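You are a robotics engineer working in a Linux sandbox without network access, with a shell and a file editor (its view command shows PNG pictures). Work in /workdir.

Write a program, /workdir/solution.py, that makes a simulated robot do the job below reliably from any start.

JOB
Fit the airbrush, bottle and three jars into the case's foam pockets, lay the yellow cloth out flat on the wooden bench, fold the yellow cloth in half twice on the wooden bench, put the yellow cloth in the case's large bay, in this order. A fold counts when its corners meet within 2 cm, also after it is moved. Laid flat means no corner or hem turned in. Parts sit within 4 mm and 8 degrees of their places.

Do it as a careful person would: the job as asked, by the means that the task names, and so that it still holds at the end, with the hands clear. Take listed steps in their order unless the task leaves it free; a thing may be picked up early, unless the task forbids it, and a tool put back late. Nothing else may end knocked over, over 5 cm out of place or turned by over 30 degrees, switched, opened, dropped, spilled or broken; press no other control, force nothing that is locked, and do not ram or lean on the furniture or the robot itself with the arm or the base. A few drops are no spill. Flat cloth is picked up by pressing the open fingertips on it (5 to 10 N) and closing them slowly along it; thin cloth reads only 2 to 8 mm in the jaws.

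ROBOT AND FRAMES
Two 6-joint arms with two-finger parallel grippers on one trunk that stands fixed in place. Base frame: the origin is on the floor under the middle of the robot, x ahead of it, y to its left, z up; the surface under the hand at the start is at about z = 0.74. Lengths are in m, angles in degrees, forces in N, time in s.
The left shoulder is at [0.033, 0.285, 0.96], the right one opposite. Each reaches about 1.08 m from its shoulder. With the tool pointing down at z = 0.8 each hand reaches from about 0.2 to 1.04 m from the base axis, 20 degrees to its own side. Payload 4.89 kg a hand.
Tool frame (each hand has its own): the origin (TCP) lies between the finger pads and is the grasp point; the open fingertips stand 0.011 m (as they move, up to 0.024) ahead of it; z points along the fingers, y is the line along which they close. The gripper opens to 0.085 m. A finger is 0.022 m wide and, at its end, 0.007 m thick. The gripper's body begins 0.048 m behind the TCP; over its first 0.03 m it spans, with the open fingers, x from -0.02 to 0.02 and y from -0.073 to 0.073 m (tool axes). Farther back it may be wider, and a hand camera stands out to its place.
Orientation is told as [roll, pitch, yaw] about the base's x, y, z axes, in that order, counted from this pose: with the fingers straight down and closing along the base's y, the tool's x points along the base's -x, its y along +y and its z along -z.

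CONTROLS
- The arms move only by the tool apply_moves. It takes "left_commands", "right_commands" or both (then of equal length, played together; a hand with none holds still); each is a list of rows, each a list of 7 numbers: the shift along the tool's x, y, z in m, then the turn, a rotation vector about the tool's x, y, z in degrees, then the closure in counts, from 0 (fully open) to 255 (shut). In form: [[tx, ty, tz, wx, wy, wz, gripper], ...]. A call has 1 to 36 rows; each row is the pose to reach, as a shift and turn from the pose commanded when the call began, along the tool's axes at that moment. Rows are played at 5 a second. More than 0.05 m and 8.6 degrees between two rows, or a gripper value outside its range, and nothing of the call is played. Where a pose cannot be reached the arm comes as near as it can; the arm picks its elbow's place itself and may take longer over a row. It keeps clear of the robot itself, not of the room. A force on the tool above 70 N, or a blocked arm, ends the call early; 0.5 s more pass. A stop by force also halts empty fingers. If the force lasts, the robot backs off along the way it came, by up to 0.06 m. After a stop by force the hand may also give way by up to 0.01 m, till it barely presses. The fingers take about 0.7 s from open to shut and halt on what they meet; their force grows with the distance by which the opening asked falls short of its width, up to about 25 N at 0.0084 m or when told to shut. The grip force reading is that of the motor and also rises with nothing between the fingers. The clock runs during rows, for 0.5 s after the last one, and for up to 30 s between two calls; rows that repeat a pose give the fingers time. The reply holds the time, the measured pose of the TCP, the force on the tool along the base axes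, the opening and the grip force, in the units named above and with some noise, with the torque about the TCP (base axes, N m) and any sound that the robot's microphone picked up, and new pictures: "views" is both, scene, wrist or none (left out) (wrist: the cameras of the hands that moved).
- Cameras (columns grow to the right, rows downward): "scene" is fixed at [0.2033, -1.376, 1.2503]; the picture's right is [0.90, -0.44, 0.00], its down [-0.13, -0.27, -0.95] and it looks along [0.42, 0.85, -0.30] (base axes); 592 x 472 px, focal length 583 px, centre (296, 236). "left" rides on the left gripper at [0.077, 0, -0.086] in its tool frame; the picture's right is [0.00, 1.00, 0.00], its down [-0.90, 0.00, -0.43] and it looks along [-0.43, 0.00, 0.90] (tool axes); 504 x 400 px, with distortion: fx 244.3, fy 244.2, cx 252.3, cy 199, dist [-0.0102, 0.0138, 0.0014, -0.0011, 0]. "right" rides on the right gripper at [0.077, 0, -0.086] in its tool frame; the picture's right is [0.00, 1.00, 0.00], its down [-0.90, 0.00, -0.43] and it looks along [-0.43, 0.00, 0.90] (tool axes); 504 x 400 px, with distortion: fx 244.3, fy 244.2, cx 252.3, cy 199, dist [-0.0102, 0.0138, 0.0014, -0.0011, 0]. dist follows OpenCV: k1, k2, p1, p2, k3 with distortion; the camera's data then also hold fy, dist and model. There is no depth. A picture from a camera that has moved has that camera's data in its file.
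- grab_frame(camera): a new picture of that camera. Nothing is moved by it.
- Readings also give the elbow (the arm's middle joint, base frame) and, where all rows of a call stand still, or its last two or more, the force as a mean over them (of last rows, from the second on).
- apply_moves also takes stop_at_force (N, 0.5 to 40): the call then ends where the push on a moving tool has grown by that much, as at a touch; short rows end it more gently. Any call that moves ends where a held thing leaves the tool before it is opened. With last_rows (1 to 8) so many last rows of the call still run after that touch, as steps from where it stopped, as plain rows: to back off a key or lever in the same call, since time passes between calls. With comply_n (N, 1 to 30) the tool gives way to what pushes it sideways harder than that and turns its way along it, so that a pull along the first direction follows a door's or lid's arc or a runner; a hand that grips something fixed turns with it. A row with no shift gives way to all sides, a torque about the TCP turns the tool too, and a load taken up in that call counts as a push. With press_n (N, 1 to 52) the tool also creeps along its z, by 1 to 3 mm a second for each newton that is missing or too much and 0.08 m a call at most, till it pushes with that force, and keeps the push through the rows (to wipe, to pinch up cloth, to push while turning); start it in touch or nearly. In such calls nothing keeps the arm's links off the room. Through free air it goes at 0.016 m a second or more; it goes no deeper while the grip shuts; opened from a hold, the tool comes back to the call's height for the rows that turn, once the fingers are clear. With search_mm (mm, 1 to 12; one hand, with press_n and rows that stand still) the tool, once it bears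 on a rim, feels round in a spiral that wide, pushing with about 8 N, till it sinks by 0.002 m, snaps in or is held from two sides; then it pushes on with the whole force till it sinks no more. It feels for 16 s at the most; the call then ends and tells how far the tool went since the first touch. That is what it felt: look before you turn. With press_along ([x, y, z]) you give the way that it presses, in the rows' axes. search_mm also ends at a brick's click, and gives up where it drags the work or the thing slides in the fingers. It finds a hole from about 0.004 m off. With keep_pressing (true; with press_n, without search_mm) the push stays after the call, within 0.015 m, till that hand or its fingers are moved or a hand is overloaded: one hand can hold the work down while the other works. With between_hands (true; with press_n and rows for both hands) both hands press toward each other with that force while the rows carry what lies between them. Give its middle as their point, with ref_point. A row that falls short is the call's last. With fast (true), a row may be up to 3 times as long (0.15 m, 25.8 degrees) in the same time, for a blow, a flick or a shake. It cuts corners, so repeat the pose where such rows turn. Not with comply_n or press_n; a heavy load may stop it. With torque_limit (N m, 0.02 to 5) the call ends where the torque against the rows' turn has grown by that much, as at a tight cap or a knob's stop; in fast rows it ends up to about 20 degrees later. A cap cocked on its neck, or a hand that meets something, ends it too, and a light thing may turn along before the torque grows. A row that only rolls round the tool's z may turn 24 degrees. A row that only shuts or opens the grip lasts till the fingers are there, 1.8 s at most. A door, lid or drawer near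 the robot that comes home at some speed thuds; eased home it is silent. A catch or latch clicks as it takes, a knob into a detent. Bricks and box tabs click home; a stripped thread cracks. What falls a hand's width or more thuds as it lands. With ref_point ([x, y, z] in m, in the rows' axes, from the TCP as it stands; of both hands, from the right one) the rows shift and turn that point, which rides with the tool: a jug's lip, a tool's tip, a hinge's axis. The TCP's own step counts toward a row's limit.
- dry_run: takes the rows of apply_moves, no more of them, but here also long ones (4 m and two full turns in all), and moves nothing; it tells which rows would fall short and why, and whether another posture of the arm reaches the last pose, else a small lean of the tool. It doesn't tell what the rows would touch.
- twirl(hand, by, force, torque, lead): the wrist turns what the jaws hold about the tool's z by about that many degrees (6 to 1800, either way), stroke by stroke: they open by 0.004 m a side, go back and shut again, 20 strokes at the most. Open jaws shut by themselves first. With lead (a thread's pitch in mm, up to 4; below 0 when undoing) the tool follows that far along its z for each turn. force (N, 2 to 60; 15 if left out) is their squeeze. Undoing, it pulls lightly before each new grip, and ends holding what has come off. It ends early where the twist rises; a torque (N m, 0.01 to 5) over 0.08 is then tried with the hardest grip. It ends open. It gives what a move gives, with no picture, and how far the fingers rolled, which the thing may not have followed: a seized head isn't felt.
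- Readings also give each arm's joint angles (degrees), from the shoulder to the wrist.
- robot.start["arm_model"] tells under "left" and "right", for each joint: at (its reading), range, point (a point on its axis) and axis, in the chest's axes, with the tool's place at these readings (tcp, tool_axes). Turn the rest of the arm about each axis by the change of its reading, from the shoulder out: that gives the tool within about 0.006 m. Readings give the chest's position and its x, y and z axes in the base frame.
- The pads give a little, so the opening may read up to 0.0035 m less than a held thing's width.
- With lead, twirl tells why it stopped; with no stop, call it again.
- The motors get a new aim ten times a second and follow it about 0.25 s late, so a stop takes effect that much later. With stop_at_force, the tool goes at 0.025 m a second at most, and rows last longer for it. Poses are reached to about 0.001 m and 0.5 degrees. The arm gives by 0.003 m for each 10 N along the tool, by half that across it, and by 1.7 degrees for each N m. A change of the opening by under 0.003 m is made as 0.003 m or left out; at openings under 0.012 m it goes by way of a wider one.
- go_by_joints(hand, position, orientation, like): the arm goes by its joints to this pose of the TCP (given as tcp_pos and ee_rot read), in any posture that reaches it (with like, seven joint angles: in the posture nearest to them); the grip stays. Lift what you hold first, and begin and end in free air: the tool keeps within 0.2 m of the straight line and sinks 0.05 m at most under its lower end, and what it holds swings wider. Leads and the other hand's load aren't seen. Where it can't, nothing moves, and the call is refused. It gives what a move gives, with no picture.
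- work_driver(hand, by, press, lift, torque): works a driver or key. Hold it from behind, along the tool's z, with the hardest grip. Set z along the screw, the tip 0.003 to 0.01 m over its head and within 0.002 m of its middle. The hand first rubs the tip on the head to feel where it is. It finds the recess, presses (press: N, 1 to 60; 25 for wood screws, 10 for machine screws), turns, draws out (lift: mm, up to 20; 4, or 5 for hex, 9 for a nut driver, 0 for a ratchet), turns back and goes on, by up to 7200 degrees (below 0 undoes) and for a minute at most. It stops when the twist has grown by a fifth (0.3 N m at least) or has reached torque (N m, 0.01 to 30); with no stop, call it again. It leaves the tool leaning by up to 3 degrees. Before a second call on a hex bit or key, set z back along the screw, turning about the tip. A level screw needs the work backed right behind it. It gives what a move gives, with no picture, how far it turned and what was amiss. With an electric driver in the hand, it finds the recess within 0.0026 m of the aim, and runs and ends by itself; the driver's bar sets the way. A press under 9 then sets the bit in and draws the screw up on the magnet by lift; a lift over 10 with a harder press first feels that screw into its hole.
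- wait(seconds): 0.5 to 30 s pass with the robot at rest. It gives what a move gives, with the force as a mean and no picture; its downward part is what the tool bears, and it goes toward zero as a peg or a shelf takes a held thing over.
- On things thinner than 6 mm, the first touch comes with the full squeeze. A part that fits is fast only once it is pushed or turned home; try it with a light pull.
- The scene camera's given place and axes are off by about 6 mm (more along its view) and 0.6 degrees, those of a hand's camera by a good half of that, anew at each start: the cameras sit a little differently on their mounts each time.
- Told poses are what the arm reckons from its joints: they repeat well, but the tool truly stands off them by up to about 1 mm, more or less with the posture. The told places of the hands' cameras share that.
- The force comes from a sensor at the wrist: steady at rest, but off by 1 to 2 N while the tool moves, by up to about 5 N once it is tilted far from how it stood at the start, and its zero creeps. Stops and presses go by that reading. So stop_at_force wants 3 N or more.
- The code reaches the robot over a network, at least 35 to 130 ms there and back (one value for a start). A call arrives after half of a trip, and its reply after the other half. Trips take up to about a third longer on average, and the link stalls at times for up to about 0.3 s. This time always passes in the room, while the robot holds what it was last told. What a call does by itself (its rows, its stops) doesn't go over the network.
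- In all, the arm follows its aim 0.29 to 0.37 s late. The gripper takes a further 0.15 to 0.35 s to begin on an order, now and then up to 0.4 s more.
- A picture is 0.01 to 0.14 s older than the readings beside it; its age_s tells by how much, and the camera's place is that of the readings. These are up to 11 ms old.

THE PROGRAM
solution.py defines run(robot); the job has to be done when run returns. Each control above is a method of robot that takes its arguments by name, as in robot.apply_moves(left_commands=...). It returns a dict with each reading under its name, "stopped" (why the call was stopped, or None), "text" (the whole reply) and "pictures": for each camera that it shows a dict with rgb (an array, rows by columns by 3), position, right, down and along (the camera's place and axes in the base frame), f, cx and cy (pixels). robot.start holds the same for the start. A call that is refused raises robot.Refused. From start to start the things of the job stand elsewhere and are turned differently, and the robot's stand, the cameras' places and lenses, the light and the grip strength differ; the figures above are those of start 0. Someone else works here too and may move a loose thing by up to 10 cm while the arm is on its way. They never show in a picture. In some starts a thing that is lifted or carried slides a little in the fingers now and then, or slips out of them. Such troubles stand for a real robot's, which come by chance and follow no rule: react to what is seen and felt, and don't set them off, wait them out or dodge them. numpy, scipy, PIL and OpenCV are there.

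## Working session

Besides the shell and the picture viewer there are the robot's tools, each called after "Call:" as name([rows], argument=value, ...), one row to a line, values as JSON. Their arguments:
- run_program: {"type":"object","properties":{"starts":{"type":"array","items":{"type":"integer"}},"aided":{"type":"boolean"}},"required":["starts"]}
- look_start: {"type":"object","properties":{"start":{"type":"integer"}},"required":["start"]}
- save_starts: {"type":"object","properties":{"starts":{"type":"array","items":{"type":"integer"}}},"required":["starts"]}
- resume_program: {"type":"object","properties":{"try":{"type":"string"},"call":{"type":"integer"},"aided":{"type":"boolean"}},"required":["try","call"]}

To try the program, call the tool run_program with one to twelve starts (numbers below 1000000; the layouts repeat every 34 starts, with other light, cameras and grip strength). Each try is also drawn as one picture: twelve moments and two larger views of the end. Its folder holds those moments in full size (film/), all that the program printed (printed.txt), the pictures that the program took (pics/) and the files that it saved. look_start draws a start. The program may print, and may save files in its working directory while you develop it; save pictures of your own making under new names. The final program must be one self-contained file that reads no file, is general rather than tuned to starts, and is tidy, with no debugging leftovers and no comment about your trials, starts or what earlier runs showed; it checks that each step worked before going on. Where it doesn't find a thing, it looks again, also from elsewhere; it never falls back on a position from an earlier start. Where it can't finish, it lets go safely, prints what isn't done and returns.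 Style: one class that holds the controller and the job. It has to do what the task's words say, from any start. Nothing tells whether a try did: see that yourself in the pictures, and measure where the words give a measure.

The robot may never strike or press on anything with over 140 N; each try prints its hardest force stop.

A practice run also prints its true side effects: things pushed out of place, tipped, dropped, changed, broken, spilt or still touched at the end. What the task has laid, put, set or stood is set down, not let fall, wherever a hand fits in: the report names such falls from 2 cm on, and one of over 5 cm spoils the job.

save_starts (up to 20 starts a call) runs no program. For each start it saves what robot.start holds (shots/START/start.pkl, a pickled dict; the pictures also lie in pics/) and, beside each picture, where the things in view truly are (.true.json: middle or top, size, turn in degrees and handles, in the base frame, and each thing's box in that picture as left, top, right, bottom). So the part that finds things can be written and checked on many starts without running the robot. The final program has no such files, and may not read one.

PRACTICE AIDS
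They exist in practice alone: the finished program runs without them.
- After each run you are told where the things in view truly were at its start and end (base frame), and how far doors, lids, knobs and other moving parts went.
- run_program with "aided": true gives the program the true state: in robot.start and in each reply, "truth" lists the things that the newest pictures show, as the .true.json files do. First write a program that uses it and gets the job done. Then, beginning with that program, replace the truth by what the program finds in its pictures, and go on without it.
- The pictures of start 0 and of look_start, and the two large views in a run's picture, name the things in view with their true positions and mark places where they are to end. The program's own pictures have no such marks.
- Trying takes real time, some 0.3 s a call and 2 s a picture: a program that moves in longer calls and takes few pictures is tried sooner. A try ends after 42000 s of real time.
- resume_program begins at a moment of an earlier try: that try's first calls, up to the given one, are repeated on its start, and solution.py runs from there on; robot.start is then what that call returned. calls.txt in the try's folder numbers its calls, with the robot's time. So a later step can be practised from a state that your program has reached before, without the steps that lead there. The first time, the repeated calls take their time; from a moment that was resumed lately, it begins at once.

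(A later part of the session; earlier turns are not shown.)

```bash
cd /workdir; ls runs/003_start0 runs/003_start0/pics | head -40; head -70 runs/003_start0/printed.txt | cut -c1-220; head -5 runs/003_start0/calls.txt
```

```text
runs/003_start0:
calls.txt
film
film.png
log.pkl
pics
printed.txt
solution.py

runs/003_start0/pics:
000_left.json
000_left.png
000_right.json
000_right.png
000_scene.json
000_scene.png
003_right.json
003_right.png
006_right.json
006_right.png
009_right.json
009_right.png
011_right.json
011_right.png
014_right.json
014_right.png
016_right.json
016_right.png
019_right.json
019_right.png
022_right.json
022_right.png
029_right.json
029_right.png
034_left.json
034_left.png
037_left.json
037_left.png
039_left.json
039_left.png
/workdir/runs/003_start0 ['.link', 'solution.py', 'printed.txt', 'pics'] 3.13.15 (main, Aug  5 2026, 12:25:43) [GCC 15.3.0]
right go [ 0.583 -0.27   1.011] -> [0.5833, -0.2703, 1.0109] [0.0, 0.0, 0.0] w 0.0853 F [0.0, 0.1, 0.1] None dt 1.1 real 2.2
clock: 1.1
left_tcp_pos: [0.5279, 0.1886, 1.0143]
left_ee_rot: [0.0, 0.0, 0.0]
left_ft_force: [-0.2, -0.3, -0.2]
left_mean force: [0.01, 0.04, -0.04]
left_torque: [0.02, -0.02, 0.0]
left_gripper_width: 0.0853
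left_grasp_force: 0.1
left_joint angles: [11.5, 4.6, 0.0, 104.3, 108.9, 90.0, 11.5]
left_elbow: [0.0919, 0.406, 1.3838]
right_tcp_pos: [0.5833, -0.2703, 1.0109]
right_ee_rot: [0.0, 0.0, 0.0]
right_ft_force: [0.0, 0.1, 0.1]
right_mean force: [0.07, 0.15, -0.07]
right_torque: [-0.01, -0.01, 0.01]
right_gripper_width: 0.0853
right_grasp_force: 0.0
right_joint angles: [1.7, 7.7, 0.0, 101.4, 109.1, 90.0, 1.7]
right_elbow: [0.1169, -0.411, 1.3809]
right joints allow a turn about the tool's z of: [170.0, -170.0]
chest position: [0.0001, 0.0002, 0.9602]
chest axes: [[1.0, 0.0, 0.0], [0.0, 1.0, 0.0], [0.0, 0.0, 1.0]]
right go [ 0.648 -0.204  0.86 ] -> [0.6481, -0.204, 0.8598] [0.0, 0.0, 0.0] w 0.0853 F [0.0, -0.1, 0.4] None dt 1.7 real 3.2
snap real 2.7 ['stopped', 'text', 'taken', 'truth', 'pictures']
right go [ 0.648 -0.204  0.86 ] -> [0.6476, -0.2038, 0.86] [0.1, -0.1, 89.9] w 0.0853 F [0.6, 0.2, 0.6] None dt 3.2 real 6.0
snap real 1.4 
right go [ 0.648 -0.204  0.86 ] -> [0.6481, -0.2033, 0.8603] [-0.1, -0.2, -90.2] w 0.0853 F [0.4, 0.2, -0.1] None dt 5.5 real 9.3
snap real 1.2 
right go [ 0.648 -0.204  0.86 ] -> [0.6477, -0.2047, 0.8603] [-0.1, 0.2, -167.7] w 0.0853 F [0.2, 0.5, 0.3] None dt 3.0 real 5.6
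snap real 1.0 
right go [ 0.648 -0.204  0.95 ] -> [0.648, -0.204, 0.9495] [0.4, 0.1, 0.0] w 0.0853 F [0.0, -0.1, 0.0] None dt 5.2 real 9.3
snap real 1.5 
right go [ 0.68  -0.204  0.859] -> [0.6795, -0.2044, 0.8596] [-0.2, 25.6, -0.1] w 0.0853 F [0.5, -0.6, 0.2] None dt 1.9 real 3.5
snap real 0.8 
right go [ 0.648 -0.236  0.859] -> [0.6492, -0.2362, 0.8595] [0.1, 25.5, -89.9] w 0.0853 F [-0.2, 0.6, 0.3] None dt 3.2 real 6.1
snap real 1.3 
right go [ 0.649 -0.236  0.86 ] -> [0.6492, -0.2361, 0.8595] [0.1, 25.5, -89.9] w 0.068 F [0.0, 0.7, 0.1] None dt 2.2 real 4.1
right go [ 0.649 -0.236  0.86 ] -> [0.6492, -0.2361, 0.8595] [0.1, 25.5, -89.9] w 0.052 F [-0.1, 0.4, 0.1] None dt 1.9 real 3.9
snap real 0.8 
right go [ 0.649 -0.236  0.86 ] -> [0.6492, -0.2361, 0.8595] [0.1, 25.5, -89.9] w 0.0352 F [0.0, 0.5, 0.0] None dt 2.1 real 4.0
right go [ 0.649 -0.236  0.86 ] -> [0.6492, -0.2361, 0.8595] [0.1, 25.5, -89.9] w 0.018 F [0.0, 0.5, 0.2] None dt 1.9 real 4.0
right go [ 0.649 -0.236  0.86 ] -> [0.6492, -0.2361, 0.8595] [0.1, 25.5, -89.9] w 0.0085 F [0.1, 0.4, 0.2] None dt 1.9 real 3.9
right go [ 0.649 -0.236  0.86 ] -> [0.6492, -0.2361, 0.8595] [0.1, 25.5, -89.9] w 0.0 F [0.0, 0.8, 0.1] None dt 2.0 real 4.2
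snap real 1.1 
right go [ 0.649 -0.236  0.86 ] -> [0.6492, -0.2361, 0.8595] [0.1, 25.5, -89.9] w 0.0853 F [-0.3, 0.5, 0.2] None dt 2.6 real 5.0
right go [ 0.5 -0.4  1. ] -> [0.4993, -0.3993, 0.9994] [-0.2, -0.2, -0.1] w 0.0853 F [0.7, 0.6, 0.1] None dt 3.3 real 6.3
left go [0.517 0.385 0.85 ] -> [0.5166, 0.3847, 0.8506] [-0.1, 0.0, 0.0] w 0.0853 F [0.3, -0.4, 0.4] None dt 2.1 real 4.2
snap real 1.2 
left go [0.517 0.385 0.85 ] -> [0.5173, 0.3857, 0.8501] [0.1, 0.0, 90.1] w 0.0853 F [-0.2, -0.1, 0.2] None dt 3.2 real 6.5
snap real 1.1 
left go [0.517 0.385 0.85 ] -> [0.5173, 0.3861, 0.85] [0.0, 0.0, -171.8] w 0.0853 F [0.1, 0.1, 0.4] None dt 3.5 real 7.2
snap real 0.8 
left go [0.549 0.385 0.819] -> [0.5168, 0.3871, 0.85] [0.0, 0.0, -171.8] w 0.0853 F [0.1, -0.2, 0.2] None dt 1.0 real 1.8
snap real 0.9 
left go [0.477 0.232 0.86 ] -> [0.5168, 0.3871, 0.85] [0.0, 0.0, -171.8] w 0.0853 F [-0.1, -0.1, 0.1] None dt 1.0 real 2.0
snap real 1.0 
left go [0.706 0.234 0.86 ] -> [0.5168, 0.3871, 0.85] [0.3, 0.4, -171.3] w 0.0853 F [-0.2, -0.1, 0.0] None dt 1.1 real 2.0
snap real 0.8 
left go [0.6  0.38 0.86] -> [0.5162, 0.3889, 0.8498] [0.7, 0.1, -171.3] w 0.0853 F [0.2, -0.1, 0.6] None dt 1.0 real 2.2
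snap real 0.8 
left go [0.62 0.07 0.9 ] -> [0.5168, 0.3898, 0.8499] [0.7, 0.1, -171.3] w 0.0853 F [0.2, 0.1, 0.1] None dt 1.0 real 2.7
snap real 0.8 
left go [0.62 0.07 0.8 ] -> [0.5168, 0.3897, 0.8499] [0.7, 0.1, -170.8] w 0.0853 F [0.6, -0.2, 0.6] None dt 1.0 real 1.7
left go [0.62  0.07  0.755] -> [0.5168, 0.3897, 0.8499] [0.7, 0.1, -170.8] w 0.0853 F [0.3, 0.1, 0.2] None dt 0.9 real 2.0
clock: 58.5
left_tcp_pos: [0.5168, 0.3897, 0.8499]
left_ee_rot: [0.7, 0.1, -170.8]
left_ft_force: [0.3, 0.1, 0.2]
1 1.1 s apply_moves
2 2.8 s apply_moves
3 2.9 s grab_frame
4 6.0 s apply_moves
5 6.1 s grab_frame
```

```bash
cd /workdir; cat > tools/mont.py <<'E'
"""mont.py out cols scale files..."""
import sys,cv2,numpy as np,os
def mont(ims,cols,out,names=None):
    h=max(i.shape[0] for i in ims); w=max(i.shape[1] for i in ims)
    rows=(len(ims)+cols-1)//cols; S=np.zeros((rows*h,cols*w,3),np.uint8)
    for k,i in enumerate(ims):
        i=i.copy()
        if i.ndim==2: i=np.dstack([i]*3)
        if names: cv2.putText(i,str(names[k]),(3,14),0,.45,(255,255,255),3); cv2.putText(i,str(names[k]),(3,14),0,.45,(0,0,200),1)
        S[k//cols*h:k//cols*h+i.shape[0],k%cols*w:k%cols*w+i.shape[1]]=i
    cv2.imwrite(out,S)
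if __name__=='__main__':
    sc=float(sys.argv[3]); fs=sys.argv[4:]
    ims=[cv2.imread(f) for f in fs]
    ims=[cv2.resize(i,(int(504*sc),int(400*sc)),interpolation=cv2.INTER_AREA if sc<1 else cv2.INTER_CUBIC) for i in ims]
    mont(ims,int(sys.argv[2]),sys.argv[1],[os.path.basename(f)[:-4] for f in fs])
E
cd runs/003_start0/pics; python3 ../../../tools/mont.py /workdir/v/a.png 3 1 003_right.png 006_right.png 011_right.png 014_right.png 016_right.png 019_right.png 029_right.png 034_left.png 037_left.png; ls; grep -v frame ../calls.txt | wc -l
```

```text
000_left.json
000_left.png
000_right.json
000_right.png
000_scene.json
000_scene.png
003_right.json
003_right.png
006_right.json
006_right.png
009_right.json
009_right.png
011_right.json
011_right.png
014_right.json
014_right.png
016_right.json
016_right.png
019_right.json
019_right.png
022_right.json
022_right.png
029_right.json
029_right.png
034_left.json
034_left.png
037_left.json
037_left.png
039_left.json
039_left.png
041_left.json
041_left.png
044_left.json
044_left.png
046_left.json
046_left.png
048_left.json
048_left.png
050_left.json
050_left.png
056_left.json
056_left.png
057_scene.json
057_scene.png
28
```

View /workdir/v/a.png

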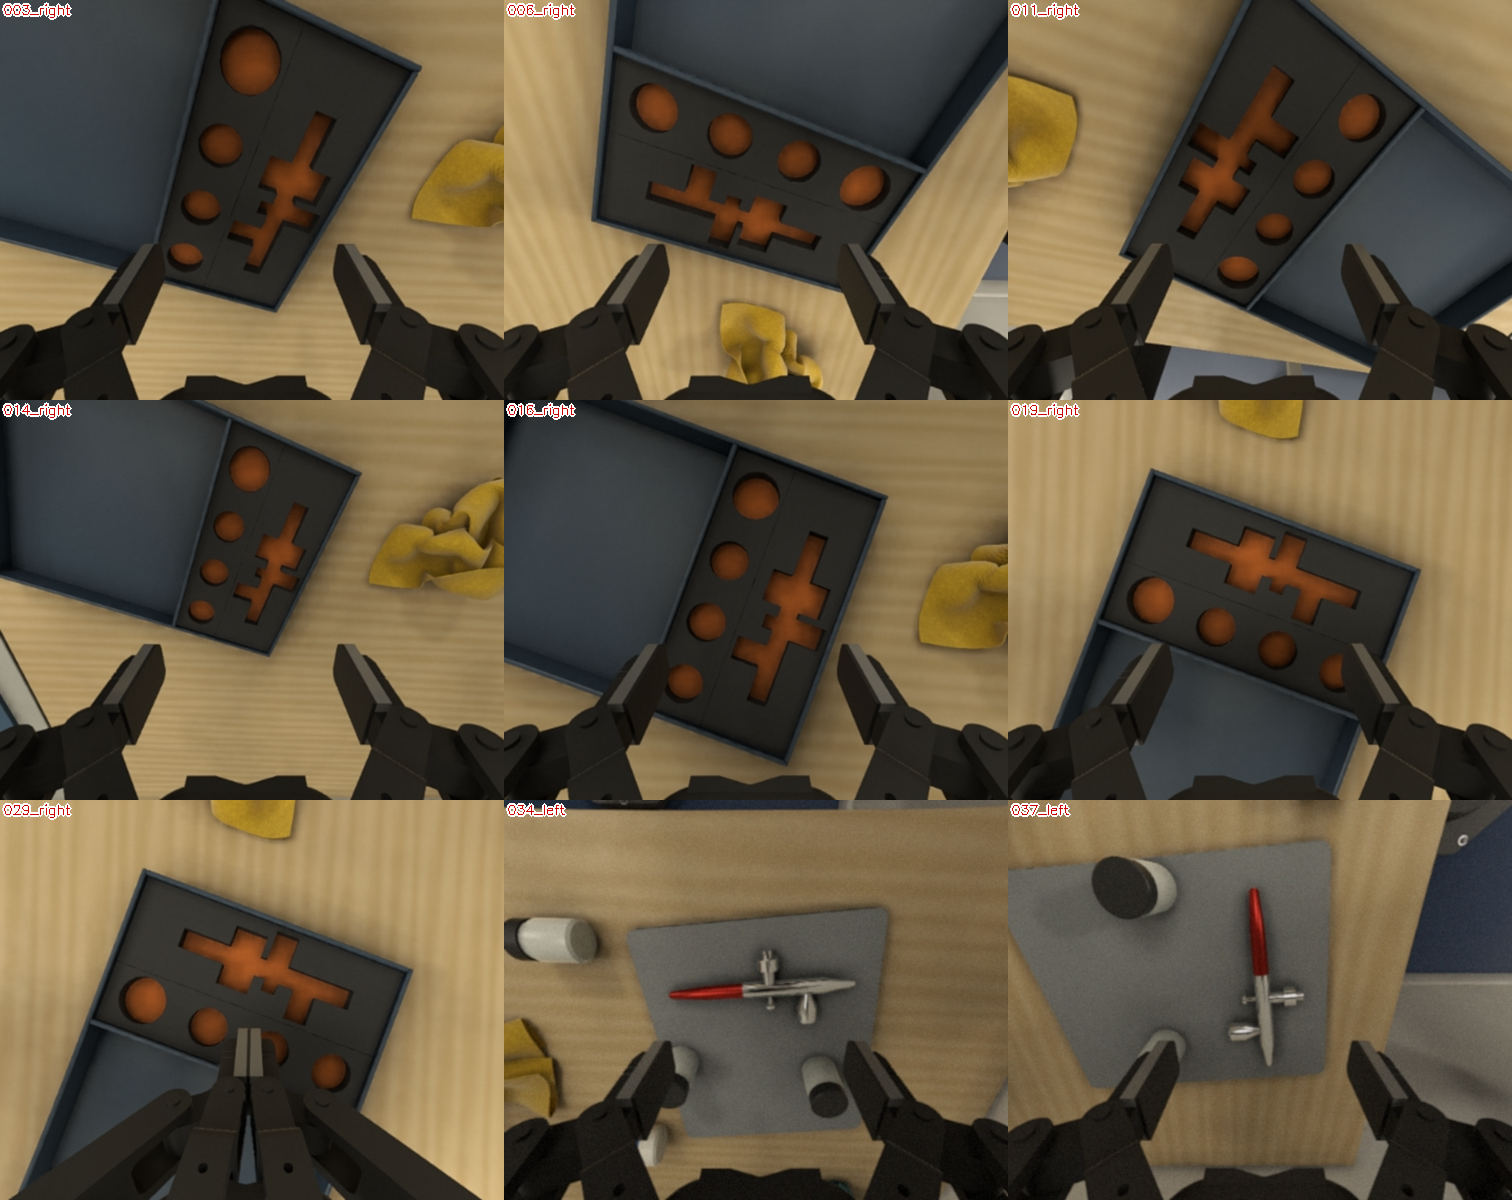

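```bash
cd /workdir; mkdir -p src exp; cat > src/00_head.py <<'E'
"""Packs an airbrush kit into its case, then spreads, folds and stows the yellow cloth."""
import itertools
from types import SimpleNamespace as Record

import cv2
import numpy as np
from scipy import ndimage, optimize
from scipy.spatial.transform import Rotation

HANDS = ("left", "right")
OTHER = {"left": "right", "right": "left"}
UP = np.array([0.0, 0.0, 1.0])
TOOL_DOWN = np.diag([-1.0, 1.0, -1.0])
FULL_OPENING = 0.0853


def unit(v):
    v = np.asarray(v, float)
    return v / max(np.linalg.norm(v), 1e-12)


def norm(v):
    return float(np.linalg.norm(v))


def wrap(degrees):
    return (degrees + 180.0) % 360.0 - 180.0


def turn(axis, degrees):
    return Rotation.from_rotvec(unit(axis) * degrees, degrees=True).as_matrix()


def tool(roll=0.0, pitch=0.0, yaw=0.0):
    """Tool axes (as columns) for an orientation as the robot tells it."""
    return Rotation.from_euler("xyz", [roll, pitch, yaw], degrees=True).as_matrix() @ TOOL_DOWN


def heading(v):
    return float(np.degrees(np.arctan2(v[1], v[0])))


def toward(degrees):
    return np.array([np.cos(np.radians(degrees)), np.sin(np.radians(degrees)), 0.0])


def at_height(p, z):
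    return np.array([p[0], p[1], z], float)


def angle_about(axis, a, b):
    """Angle from a to b round the axis."""
    a, b = a - axis * (a @ axis), b - axis * (b @ axis)
    return float(np.degrees(np.arctan2(axis @ np.cross(a, b), a @ b)))


E
cat > src/20_arm.py <<'E'
    # ------------------------------------------------------------------ arm geometry

    def measure_arm(self, hand):
        model = self.robot.start["arm_model"][hand]
        chest = np.array(self.robot.start["chest position"])
        real = [0, 1, 3, 4, 5, 6]
        point = np.array(model["point"])[real] + chest
        axis = np.array(model["axis"])[real]
        tcp, axes = np.array(model["tcp"]) + chest, np.array(model["tool_axes"]).T
        across = unit(axis[1] * [1, 1, 0])
        ahead = np.cross(across, UP)
        in_plane = lambda v: np.hypot(v @ ahead, v[2])
        arm = Record(base=point[0], side=float((point[4] - point[0]) @ across),
                     upper=in_plane(point[2] - point[1]), fore=in_plane(point[3] - point[2]),
                     wrist=abs((point[5] - point[4]) @ axis[4]), hand=float((tcp - point[4]) @ axes[:, 2]),
                     limits=np.array(model["range"])[real], zero=np.zeros(6),
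                     sign=np.sign([axis[0][2], 1, 1, axis[3] @ across, axis[4] @ ahead, axis[5] @ axes[:, 2]]))
        self.arms[hand] = arm
        arm.zero = np.array(model["at"])[real] - self.posture(hand, tcp, axes, wrapped=False).joints

    def posture(self, hand, p, R, wrapped=True):
        """Elbow-up joint angles and link ends for a tool pose; None where it is out of reach."""
        arm = self.arms[hand]
        z = R[:, 2]
        centre = p - arm.hand * z
        span = norm((centre - arm.base)[:2])
        if span < abs(arm.side) + 0.08:
            return None
        swing = heading(centre - arm.base) - np.degrees(np.arcsin(arm.side / span))
        ahead, across = toward(swing), toward(swing + 90)
        link = unit(np.cross(z, across))
        wrist = centre - arm.wrist * link - arm.side * across
        out, rise = (wrist - arm.base) @ ahead, wrist[2] - arm.base[2]
        cos_bend = (out ** 2 + rise ** 2 - arm.upper ** 2 - arm.fore ** 2) / (2 * arm.upper * arm.fore)
        if abs(cos_bend) > 1:
            return None
        bend = np.arccos(cos_bend)
        lift = np.arctan2(rise, out) + np.arctan2(arm.fore * np.sin(bend), arm.upper + arm.fore * cos_bend)
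        elbow = arm.base + arm.upper * (np.cos(lift) * ahead + np.sin(lift) * UP)
        dip = angle_about(across, ahead, link) + np.degrees(lift - bend)
        joints = arm.zero + arm.sign * [swing, -np.degrees(lift), np.degrees(bend), dip,
                                        angle_about(link, -UP if False else np.cross(across, link), z),
                                        angle_about(z, link, -R[:, 0])]
        if wrapped:
            middle = arm.limits.mean(axis=1)
            joints = middle + wrap(joints - middle)
        return Record(joints=joints, elbow=elbow, wrist=wrist, knuckle=centre - arm.wrist * link, centre=centre,
                      across=across, link=link)

E
cat > tools/t_ik.py <<'E'
import pickle,glob,sys
src=open('src/00_head.py').read()+'class Job:\n'+open('src/20_arm.py').read()
exec(src)
for s in (0,5):
    st=pickle.load(open(f'shots/{s}/start.pkl','rb'))
    j=Job(); j.robot=Record(start=st); j.arms={}
    for h in HANDS: j.measure_arm(h); print(j.arms[h])
log=pickle.load(open('runs/003_start0/log.pkl','rb'))
for h,r,o in log[:12]:
    if h=='scene': continue
    P=j.posture(h,np.array(r[h+'_tcp_pos']),tool(*r[h+'_ee_rot']))
    print(h,np.round(P.joints,1),r[h+'_joint angles'],P.elbow.round(3),r[h+'_elbow'])
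E
python3 tools/t_ik.py
```

```text
namespace(base=array([0.0601, 0.4202, 0.9602]), side=-0.1340026259842945, upper=np.float64(0.4250501437526511), fore=np.float64(0.39201812061838465), wrist=np.float64(0.10000210000000002), hand=0.24207446, limits=array([[-170.,  170.],
       [ -95.,  112.],
       [   2.,  164.],
       [ -66.,  273.],
       [-170.,  170.],
       [-175.,  175.]]), zero=array([-5.42066396e-03,  9.00038506e+01, -6.87138835e-03,  9.00016239e+01,
        8.99954295e+01, -4.06941931e-03]), sign=array([-1.,  1.,  1., -1.,  1., -1.]))
namespace(base=array([ 0.0601, -0.4198,  0.9602]), side=0.1339638408503246, upper=np.float64(0.42494508057646524), fore=np.float64(0.3920182776283068), wrist=np.float64(0.09999915000000002), hand=0.24205005, limits=array([[-170.,  170.],
       [ -95.,  112.],
       [   2.,  164.],
       [ -66.,  273.],
       [-170.,  170.],
       [-175.,  175.]]), zero=array([-5.06082778e-03,  9.00064912e+01,  5.18142083e-03,  9.00030374e+01,
        8.99991476e+01, -6.51998353e-03]), sign=array([ 1.,  1.,  1., -1., -1.,  1.]))
namespace(base=array([0.0599, 0.4198, 0.9598]), side=-0.13402937658536473, upper=np.float64(0.42494826212111464), fore=np.float64(0.3920251740396331), wrist=np.float64(0.09998327), hand=0.24200913, limits=array([[-170.,  170.],
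       [ -95.,  112.],
       [   2.,  164.],
       [ -66.,  273.],
       [-170.,  170.],
       [-175.,  175.]]), zero=array([1.14059214e-02, 9.00049746e+01, 1.84142788e-03, 9.00115819e+01,
       9.00016937e+01, 5.67644354e-03]), sign=array([-1.,  1.,  1., -1.,  1., -1.]))
namespace(base=array([ 0.0599, -0.4202,  0.9598]), side=0.13397689712605576, upper=np.float64(0.42500473589039706), fore=np.float64(0.3920306873429276), wrist=np.float64(0.10000841000000005), hand=0.24204564, limits=array([[-170.,  170.],
       [ -95.,  112.],
       [   2.,  164.],
       [ -66.,  273.],
       [-170.,  170.],
       [-175.,  175.]]), zero=array([-1.13235995e-02,  9.00049138e+01, -5.69691103e-03,  8.99961914e+01,
        8.99931399e+01, -7.29484698e-03]), sign=array([ 1.,  1.,  1., -1., -1.,  1.]))
right [  7.8  27.7  98.9 126.7  90.    7.8] [7.8, 27.7, 0.0, 99.0, 126.7, 90.0, 7.8] [ 0.256 -0.393  1.336] [0.2549, -0.3859, 1.336]
right [  7.8  27.7  98.9 126.6  89.9 -82.1] [7.8, 27.7, 0.0, 99.0, 126.6, 89.9, -82.0] [ 0.256 -0.393  1.336] [0.2549, -0.3859, 1.336]
right [  8.   27.8  98.7 126.4  90.2  98.2] [8.0, 27.8, 0.0, 98.8, 126.5, 90.2, 98.1] [ 0.256 -0.393  1.336] [0.2549, -0.3859, 1.336]
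right [  7.7  27.6  99.2 126.9  89.9 175.4] [7.7, 27.6, 0.0, 99.3, 127.0, 89.9, 175.4] [ 0.255 -0.394  1.337] [0.254, -0.3869, 1.3371]
right [  7.7  21.5  93.2 114.6  89.6   7.7] [7.7, 21.5, 0.0, 93.2, 114.7, 89.6, 7.7] [ 0.214 -0.399  1.355] [0.213, -0.3918, 1.3551]
right [ 6.4 43.2 69.1 86.8 87.4  5.9] [6.4, 43.2, 0.0, 69.2, 86.9, 87.4, 5.9] [ 0.349 -0.388  1.27 ] [0.3481, -0.3811, 1.2699]
right [ -5.3  25.9 105.6 129.   64.6  84. ] [-5.3, 25.9, 0.0, 105.7, 129.1, 64.6, 84.1] [ 0.245 -0.437  1.342] [0.245, -0.43, 1.3421]
right [ -5.3  25.9 105.6 129.   64.6  84.1] [-5.3, 25.9, 0.0, 105.6, 129.0, 64.6, 84.0] [ 0.245 -0.437  1.342] [0.2459, -0.4299, 1.342]
right [ -5.3  25.9 105.6 129.   64.6  84.1] [-5.3, 25.9, 0.0, 105.6, 129.1, 64.6, 84.0] [ 0.245 -0.437  1.342] [0.2459, -0.4299, 1.342]
left [-12.7   9.5 127.4 136.9  89.9 -12.7] [-12.6, 9.6, 0.0, 127.4, 136.9, 90.0, -12.6] [0.128 0.435 1.379] [0.1311, 0.4292, 1.379]
left [-12.7   9.7 127.3 136.9  90.   77.4] [-12.7, 9.7, 0.0, 127.3, 136.9, 90.0, 77.4] [0.13  0.436 1.379] [0.1311, 0.4292, 1.379]
left [-12.8   9.7 127.3 137.   90.  175.4] [-12.7, 9.7, 0.0, 127.3, 137.0, 90.0, 175.5] [0.129 0.436 1.379] [0.1311, 0.4292, 1.379]
```

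```bash
cd /workdir; sed -i 's/-UP if False else np.cross(across, link)/np.cross(across, link)/' src/20_arm.py
cat > src/05_camera.py <<'E'
def project(view, points):
    """Pixels of points given in the base frame."""
    q = (np.asarray(points, float) - view.origin) @ view.axes
    depth = np.maximum(q[..., 2], 1e-3)
    x, y = np.clip(q[..., 0] / depth, -3, 3), np.clip(q[..., 1] / depth, -3, 3)
    k1, k2, p1, p2, k3 = view.dist
    r2 = x * x + y * y
    gain = 1 + r2 * (k1 + r2 * (k2 + r2 * k3))
    return np.stack([view.fx * (x * gain + 2 * p1 * x * y + p2 * (r2 + 2 * x * x)) + view.cx,
                     view.fy * (y * gain + p1 * (r2 + 2 * y * y) + 2 * p2 * x * y) + view.cy], axis=-1)


def rays(view, pixels):
    """Unit directions, in the base frame, that pixels look along."""
    pixels = np.asarray(pixels, float)
    matrix = np.array([[view.fx, 0, view.cx], [0, view.fy, view.cy], [0, 0, 1]])
    flat = cv2.undistortPoints(pixels.reshape(-1, 1, 2), matrix, view.dist).reshape(-1, 2)
    d = np.c_[flat, np.ones(len(flat))] @ view.axes.T
    return (d / np.linalg.norm(d, axis=1, keepdims=True)).reshape(pixels.shape[:-1] + (3,))


def on_plane(view, pixels, z):
    d = rays(view, pixels)
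    return view.origin + d * ((z - view.origin[2]) / np.minimum(d[..., 2:], -1e-3))


def meet(origins, directions):
    """The point nearest to several rays, and its mean distance from them."""
    across = [np.eye(3) - np.outer(d, d) for d in directions]
    point = np.linalg.lstsq(np.vstack(across), np.concatenate([a @ o for a, o in zip(across, origins)]), rcond=None)[0]
    return point, float(np.mean([norm(a @ (point - o)) for a, o in zip(across, origins)]))


def as_view(picture):
    axes = np.column_stack([picture["right"], picture["down"], picture["along"]])
    return Record(rgb=np.ascontiguousarray(picture["rgb"]), origin=np.array(picture["position"], float),
                  axes=Rotation.from_matrix(axes).as_matrix(), fx=picture["f"], fy=picture.get("fy", picture["f"]),
                  cx=picture["cx"], cy=picture["cy"], dist=np.array(picture.get("dist", np.zeros(5)), float))


E
cat > tools/t_wall.py <<'E'
import pickle,json,sys
sys.path.insert(0,'tools'); from mont import mont
exec(open('src/00_head.py').read()+open('src/05_camera.py').read())
ims=[]
for s in (0,5,12,13):
    st=pickle.load(open(f'shots/{s}/start.pkl','rb')); v=as_view(st['pictures']['left'])
    b=[o for o in json.load(open(f'shots/{s}/pics/000_scene.true.json'))['things'] if 'bench' in o['name']][0]['top']
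    ys=np.arange(0.45,0.85,0.001)+b[1]; xs=np.arange(-.1,.3,.001)
    G=np.stack(np.broadcast_arrays(xs[:,None],ys[None],0.),-1)
    uv=project(v,G).astype(np.float32); im=cv2.remap(v.rgb,uv[...,0],uv[...,1],1)[...,::-1].copy()
    for k in (0.595,0.645,0.695): cv2.line(im,(int((k-.45)*1000),0),(int((k-.45)*1000),15),(0,0,255),1)
    ims.append(im)
mont(ims,4,'v/a.png')
# free space
ims=[]
for s in range(24):
    T=json.load(open(f'shots/{s}/pics/000_scene.true.json'))['things']
    im=np.zeros((250,350,3),np.uint8); px=lambda p:(int((0.75-p[1])*250),int((1.25-p[0])*250))
    b=[o for o in T if 'bench' in o['name']][0]['top']
    def box(c,sz,yaw,col):
        a,bb=toward(yaw)*sz[0]/2,toward(yaw+90)*sz[1]/2; c=np.array(c)
        cv2.fillPoly(im,[np.array([px(c+i*a+j*bb) for i,j in((1,1),(1,-1),(-1,-1),(-1,1))])],col)
    box(b,[1.19,.79],-90,(90,150,190))
    for o in T:
        if o['name'] in('airbrush case','airbrush board'): box(o['centre'],o['size'],o['yaw'],(90,60,30))
    box([b[0]+.1,b[1]+.40,0],[.25,.25],0,(100,100,0))
    for y in(.42,-.42): cv2.circle(im,px((.06,y)),int(.92*250),(0,0,255),1)
    ims.append(im)
mont(ims,6,'v/b.png',range(24))
E
python3 tools/t_wall.py
```

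```text
(no output)
```

View /workdir/v/a.png

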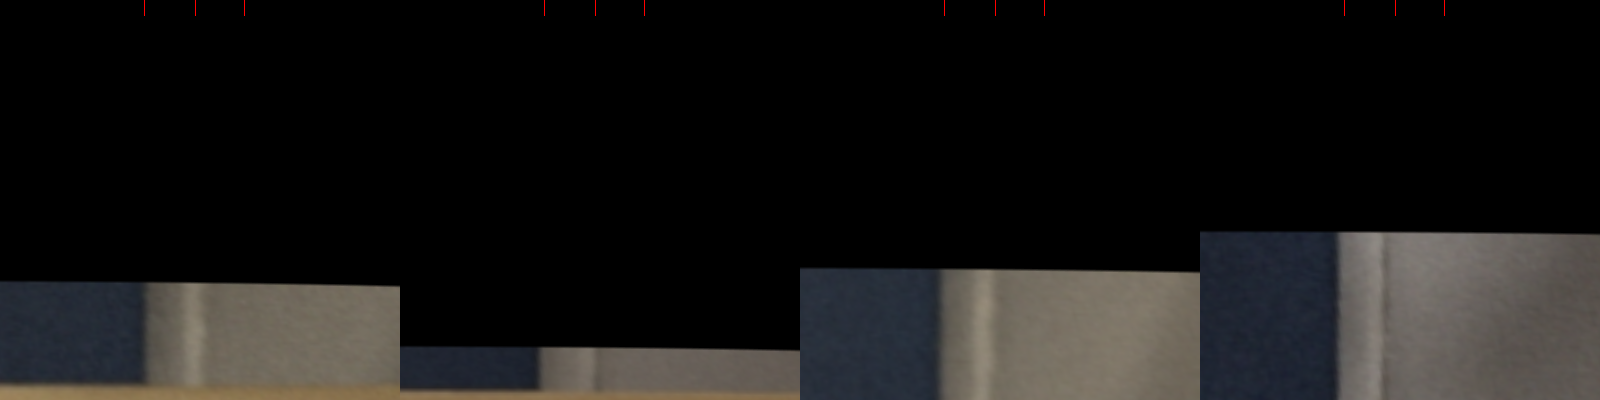

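View /workdir/v/b.png

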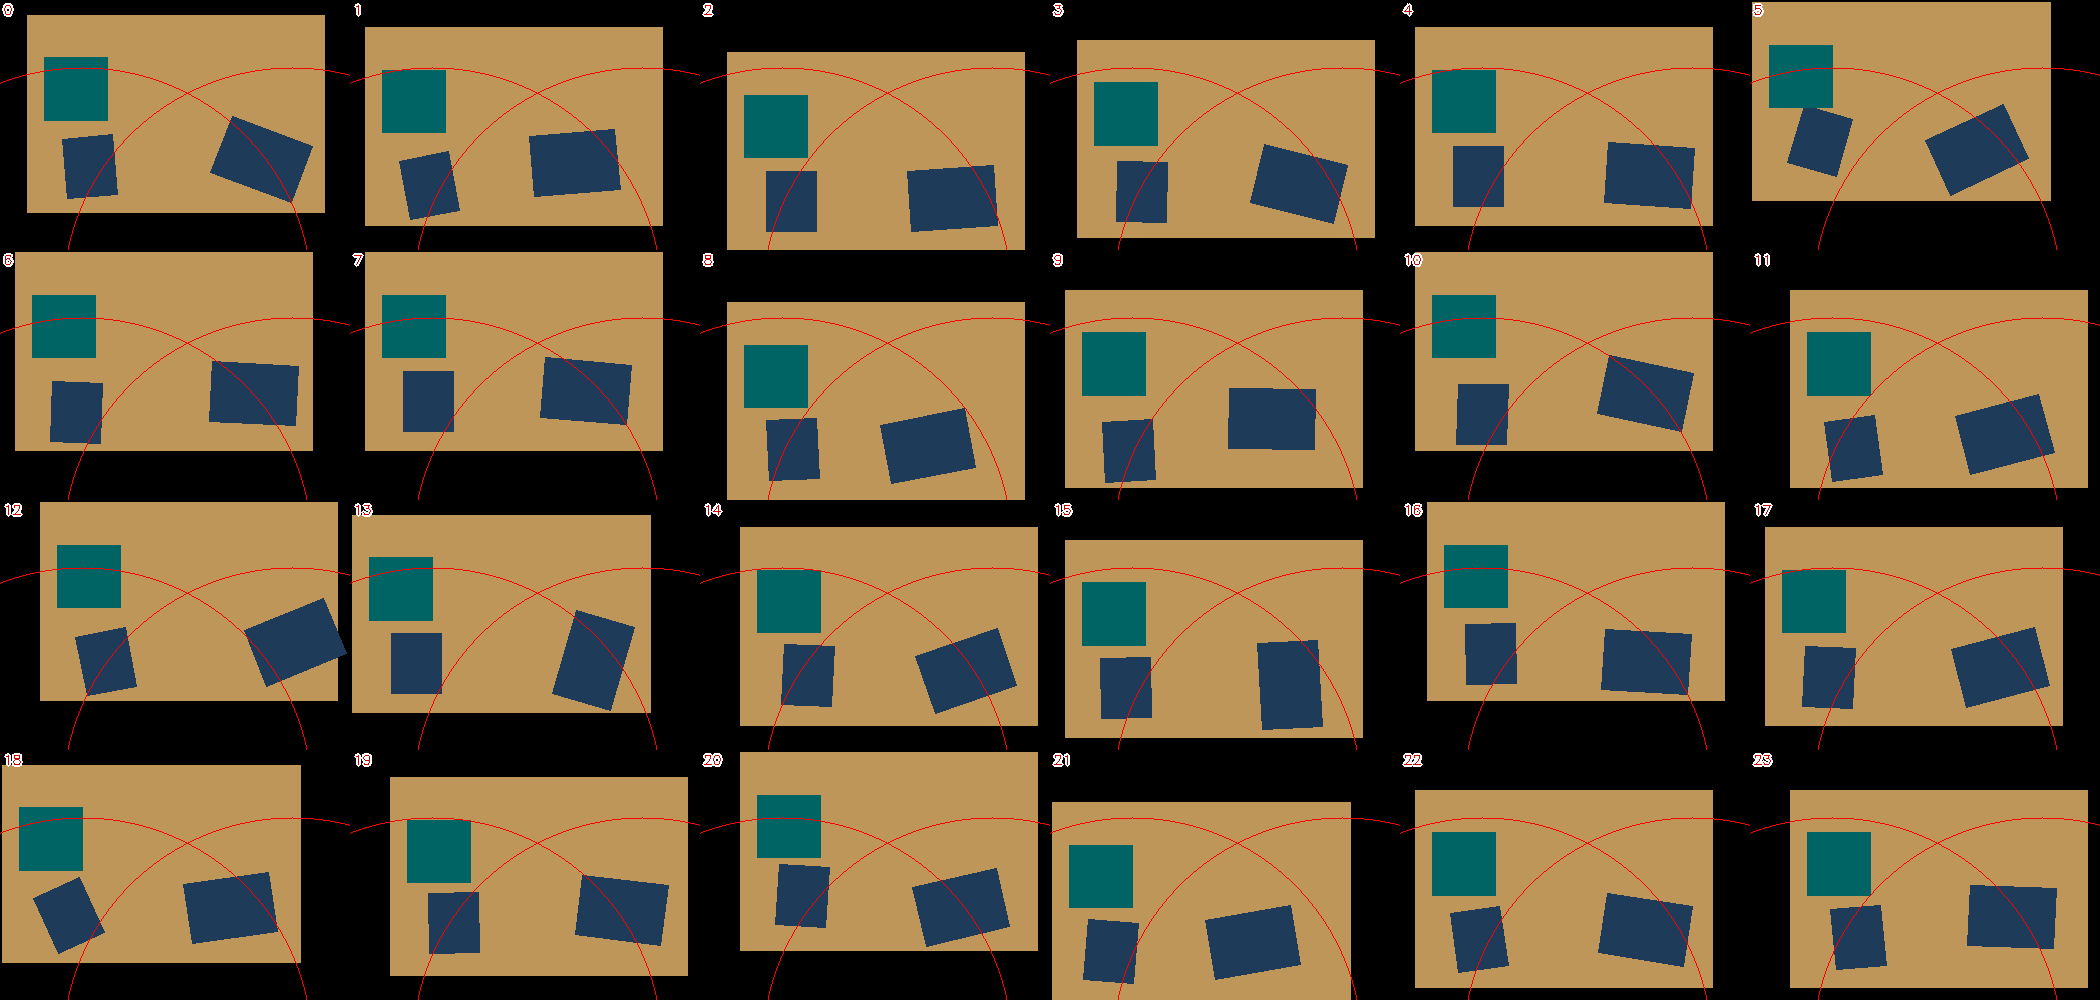

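```bash
cd /workdir; cat > src/10_class.py <<'E'
class Job:
    """The robot's controller and the job that it does."""

    def __init__(self, robot):
        self.robot = robot
        self.reading = dict(robot.start)
        self.closure = {hand: 0 for hand in HANDS}
        self.mount = {hand: np.zeros(6) for hand in HANDS}
        self.top = 0.74
        self.bench = None
        self.arms = {}
        for hand in HANDS:
            self.measure_arm(hand)

E
cat > src/30_motion.py <<'E'
    # ------------------------------------------------------------------ motion

    def pose(self, hand):
        return np.array(self.reading[hand + "_tcp_pos"], float), tool(*self.reading[hand + "_ee_rot"])

    def opening(self, hand):
        return float(self.reading[hand + "_gripper_width"])

    def force(self, hand):
        return np.array(self.reading[hand + "_ft_force"], float)

    def between(self, hand, start, end):
        """The straight way from one pose to another, rolling the wrist the way that its range allows."""
        (p0, R0), (p1, R1) = start, end
        local = R0.T @ R1
        axis = np.cross(UP, local[:, 2])
        swing = unit(axis) * np.degrees(np.arctan2(norm(axis), local[2, 2]))
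        twist = heading((Rotation.from_rotvec(-swing, degrees=True).as_matrix() @ local)[:, 0])
        place = lambda t, roll: (p0 + t * (p1 - p0),
                                 R0 @ Rotation.from_rotvec(t * swing, degrees=True).as_matrix() @ turn(UP, t * roll))
        postures = [self.posture(hand, *place(t, twist)) for t in np.linspace(0, 1, 9)]
        rolls = np.array([q.joints[5] for q in postures if q is not None])
        if len(rolls) > 1:
            extra = (rolls[-1] - rolls[0]) - wrap(np.diff(rolls)).sum()
            twist += 360.0 * round(extra / 360.0) * self.arms[hand].sign[5]
        return (lambda t: place(t, twist)), norm(p1 - p0), norm(swing), abs(twist)

    def plan(self, targets, speed, turn_speed=38.0):
        """Poses, row by row, that take the hands through their waypoints together, easing in and out."""
        legs = {}
        for hand, points in targets.items():
            points = [self.pose(hand)] + list(points)
            legs[hand] = [self.between(hand, a, b) for a, b in zip(points, points[1:])]
        count = max(len(leg) for leg in legs.values())
        lasts = [max(max(leg[k][1] / speed, np.hypot(leg[k][2], leg[k][3]) / turn_speed, 1e-4)
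                     for leg in legs.values() if k < len(leg)) for k in range(count)]
        ends = np.concatenate([[0], np.cumsum(lasts)])
        steps = int(np.ceil(ends[-1] * 5))
        pace = np.array([0.5] + [1.0] * (steps - 1) + [0.5, 0.15]) if steps > 1 else np.array([0.8, 0.2])
        rows = {hand: [] for hand in targets}
        for moment in np.cumsum(pace) / pace.sum() * ends[-1]:
            k = int(min(np.searchsorted(ends, moment, side="right") - 1, count - 1))
            for hand, leg in legs.items():
                rows[hand].append(leg[k][0](min((moment - ends[k]) / lasts[k], 1.0)) if k < len(leg) else leg[-1][0](1.0))
        return rows

    def play(self, poses, closures=None, **options):
        """Plays rows of absolute poses; True where all of them were played."""
        total = len(next(iter(poses.values())))
        calls = int(np.ceil(total / 36))
        origin = {hand: self.pose(hand) for hand in poses}
        for chunk in np.array_split(np.arange(total), calls):
            commands = {}
            for hand, rows in poses.items():
                p0, R0 = origin[hand]
                grips = (closures or {}).get(hand) or [self.closure[hand]] * total
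                commands[hand + "_commands"] = [
                    [*map(float, R0.T @ (rows[k][0] - p0)),
                     *map(float, Rotation.from_matrix(R0.T @ rows[k][1]).as_rotvec(degrees=True)), int(grips[k])]
                    for k in chunk]
                origin[hand] = rows[chunk[-1]]
                self.closure[hand] = int(grips[chunk[-1]])
            reply = self.robot.apply_moves(**commands, **options)
            self.reading.update(reply)
            if reply["stopped"] or "out of reach" in reply["text"]:
                return False
        return True

    def move(self, targets, speed=0.22, opening=None, turn_speed=38.0, **options):
        """Takes each hand in targets through its list of poses; the jaws go to the opening on the way."""
        if opening is not None:
            for hand in targets:
                self.closure[hand] = self.counts(opening)
        return self.play(self.plan(targets, speed, turn_speed), **options)

    def go(self, hand, p=None, R=None, **options):
        here, axes = self.pose(hand)
        return self.move({hand: [(here if p is None else np.asarray(p, float), axes if R is None else R)]}, **options)

    def shift(self, hands, by, **options):
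        return self.move({hand: [(self.pose(hand)[0] + by, self.pose(hand)[1])] for hand in hands}, **options)

    @staticmethod
    def counts(opening):
        return int(round(np.clip(255 * (1 - opening / FULL_OPENING), 0, 255)))

    def jaws(self, hands, opening, rows=1, **options):
        """Takes the jaws to an opening, over so many rows."""
        closures = {hand: [round(c) for c in np.linspace(self.closure[hand], self.counts(opening), rows + 1)[1:]]
                    for hand in hands}
        return self.play({hand: [self.pose(hand)] * rows for hand in hands}, closures, **options)

    def rest(self, seconds=0.5):
        self.reading.update(self.robot.wait(seconds=seconds))

    def look(self, camera):
        """A new picture, with the camera's place corrected by what is known of its mount."""
        self.reading_extra = self.robot.grab_frame(camera=camera)
        view = as_view(self.reading_extra["pictures"][camera])
        view.camera = camera
        return view

E
cat > src/dev.py <<'E'


import pickle, time, sys
class Dev(Job):
    def __init__(s, robot):
        s.log = []; s.t0 = time.time()
        super().__init__(robot)
        s.T = robot.start.get('truth')
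    def look(s, camera, tag=''):
        v = super().look(camera)
        s.T = s.reading_extra.get('truth', s.T)
        s.log.append(dict(cam=camera, tag=tag, pic=s.reading_extra['pictures'][camera], truth=s.reading_extra.get('truth'),
                          reading={k: x for k, x in s.reading.items() if k not in ('pictures', 'text', 'arm_model', 'truth')}))
        return v
    def play(s, poses, closures=None, **o):
        ok = super().play(poses, closures, **o)
        r = s.reading
        print('   [%.0f/%.0f]' % (r['clock'], time.time() - s.t0), ' | '.join(f"{h[0]} {r[h+'_tcp_pos']} {r[h+'_ee_rot']} w={r[h+'_gripper_width']} F={r[h+'_ft_force']}" for h in poses), r['stopped'] or '',
              *[l for l in r['text'].split('\n') if 'out of reach' in l or 'sound' in l or 'heard' in l])
        return ok
    def true(s, name):
        return [o for o in s.T if o['name'] == name]
    def cloth(s, cam='scene', tag=''):
        s.look(cam, tag); c = s.true('yellow cloth')[0]
        print('CLOTH', tag, {k: c[k] for k in c if k not in ('name', 'box', 'corners')})
        return np.array(c['own_corners'])
    def save(s):
        pickle.dump(s.log, open('log.pkl', 'wb'))


def run(robot):
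    j = Dev(robot)
    try:
        experiment(j)
    finally:
        j.save()


E
cat > tools/build.py <<'E'
"""build.py [experiment]: joins src into solution.py"""
import glob,sys
def source(): return ''.join(open(f).read() for f in sorted(glob.glob('/workdir/src/[0-9]*.py')))
if __name__=='__main__':
    s=source()
    if len(sys.argv)>1: s+=open('/workdir/src/dev.py').read()+open(f'/workdir/exp/{sys.argv[1]}.py').read()
    else: s+='\ndef run(robot):\n    Job(robot).run()\n'
    compile(s,'solution.py','exec'); open('/workdir/solution.py','w').write(s)
E
cat > exp/c1.py <<'E'
def pinch(j,h,p,yaw,w=0.04):
    R=tool(0,0,yaw)
    j.go(h,at_height(p,0.86),R,opening=w)
    j.go(h,at_height(p,0.785),R)
    j.go(h,at_height(p,0.745),R,stop_at_force=5)
    j.jaws([h],0.0,rows=8,press_n=7)
    j.rest(0.5); print('w',j.opening(h))
def experiment(j):
    C=j.cloth()
    k=int(np.argmin(C[:,1])); c=C[k]; mid=np.array(j.true('yellow cloth')[0]['centre'])
    j.go('right',[c[0],c[1],.88],tool()); j.look('right')
    d=unit((mid-c)*[1,1,0])
    yaw=wrap(heading(d)*2)/2
    pinch(j,'right',c+0.015*d,yaw)
    j.shift(['right'],[0,0,.05]); j.look('right')
    j.move({'right':[(np.array([.62,-.05,1.22]),tool())],'left':[(np.array([.62,.2,1.0]),tool(0,0,0))]})
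    j.go('left',[.62,.17,.95],tool(0,-35,-90)); j.rest(1); j.look('left'); C=j.cloth(tag='hang')
    j.go('left',[.42,.10,.95],tool(0,-35,-35)); j.look('left')
    j.go('left',[.55,.3,1.05],tool())
    # lay by dragging
    j.move({'right':[(np.array([.85,-.05,1.15]),tool()),(np.array([.85,-.05,1.10]),tool()),(np.array([.53,-.05,.80]),tool()),(np.array([.50,-.05,.765]),tool())]},speed=.12)
    j.jaws(['right'],0.04); j.shift(['right'],[0,0,.1])
    j.go('right',[.70,-.05,.96],tool(0,20,0),opening=.085); j.look('right'); C=j.cloth(tag='laid')
    # two adjacent corners
    best=min(((i,(i+s)%4) for i in range(4) for s in(1,-1)),key=lambda e:-(C[e[0],1]-C[e[1],1]))
    a,b=C[best[0]],C[best[1]]; mid=np.array(j.true('yellow cloth')[0]['centre'])
    print('pair',best,a,b)
    j.go('right',[.55,-.35,1.0],tool())
    d=unit((mid-a)*[1,1,0]); pinch(j,'left',a+.015*d,wrap(heading(d)*2)/2)
    j.go('left',[a[0],a[1]+.1,.80],tool(),speed=.1); C=j.cloth(tag='one'); b=C[best[1]]
    d=unit((mid-b)*[1,1,0]); pinch(j,'right',b+.015*d,wrap(heading(d)*2)/2)
    j.move({'left':[(np.array([.62,.08,1.1]),tool())],'right':[(np.array([.62,-.18,1.1]),tool())]}); j.rest(1); C=j.cloth(tag='two')
    j.move({'left':[(np.array([.82,.08,1.08]),tool()),(np.array([.80,.08,1.0]),tool()),(np.array([.54,.08,.78]),tool()),(np.array([.50,.08,.762]),tool())],
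            'right':[(np.array([.82,-.18,1.08]),tool()),(np.array([.80,-.18,1.0]),tool()),(np.array([.54,-.18,.78]),tool()),(np.array([.50,-.18,.762]),tool())]},speed=.12)
    j.look('right')
    j.jaws(HANDS,0.03); j.shift(HANDS,[0,0,.1]); j.go('left',[.5,.35,1.0])
    j.go('right',[.70,-.05,.96],tool(0,20,0),opening=.085); j.look('right'); C=j.cloth(tag='end')
E
python3 tools/build.py c1
```

```text
(no output)
```

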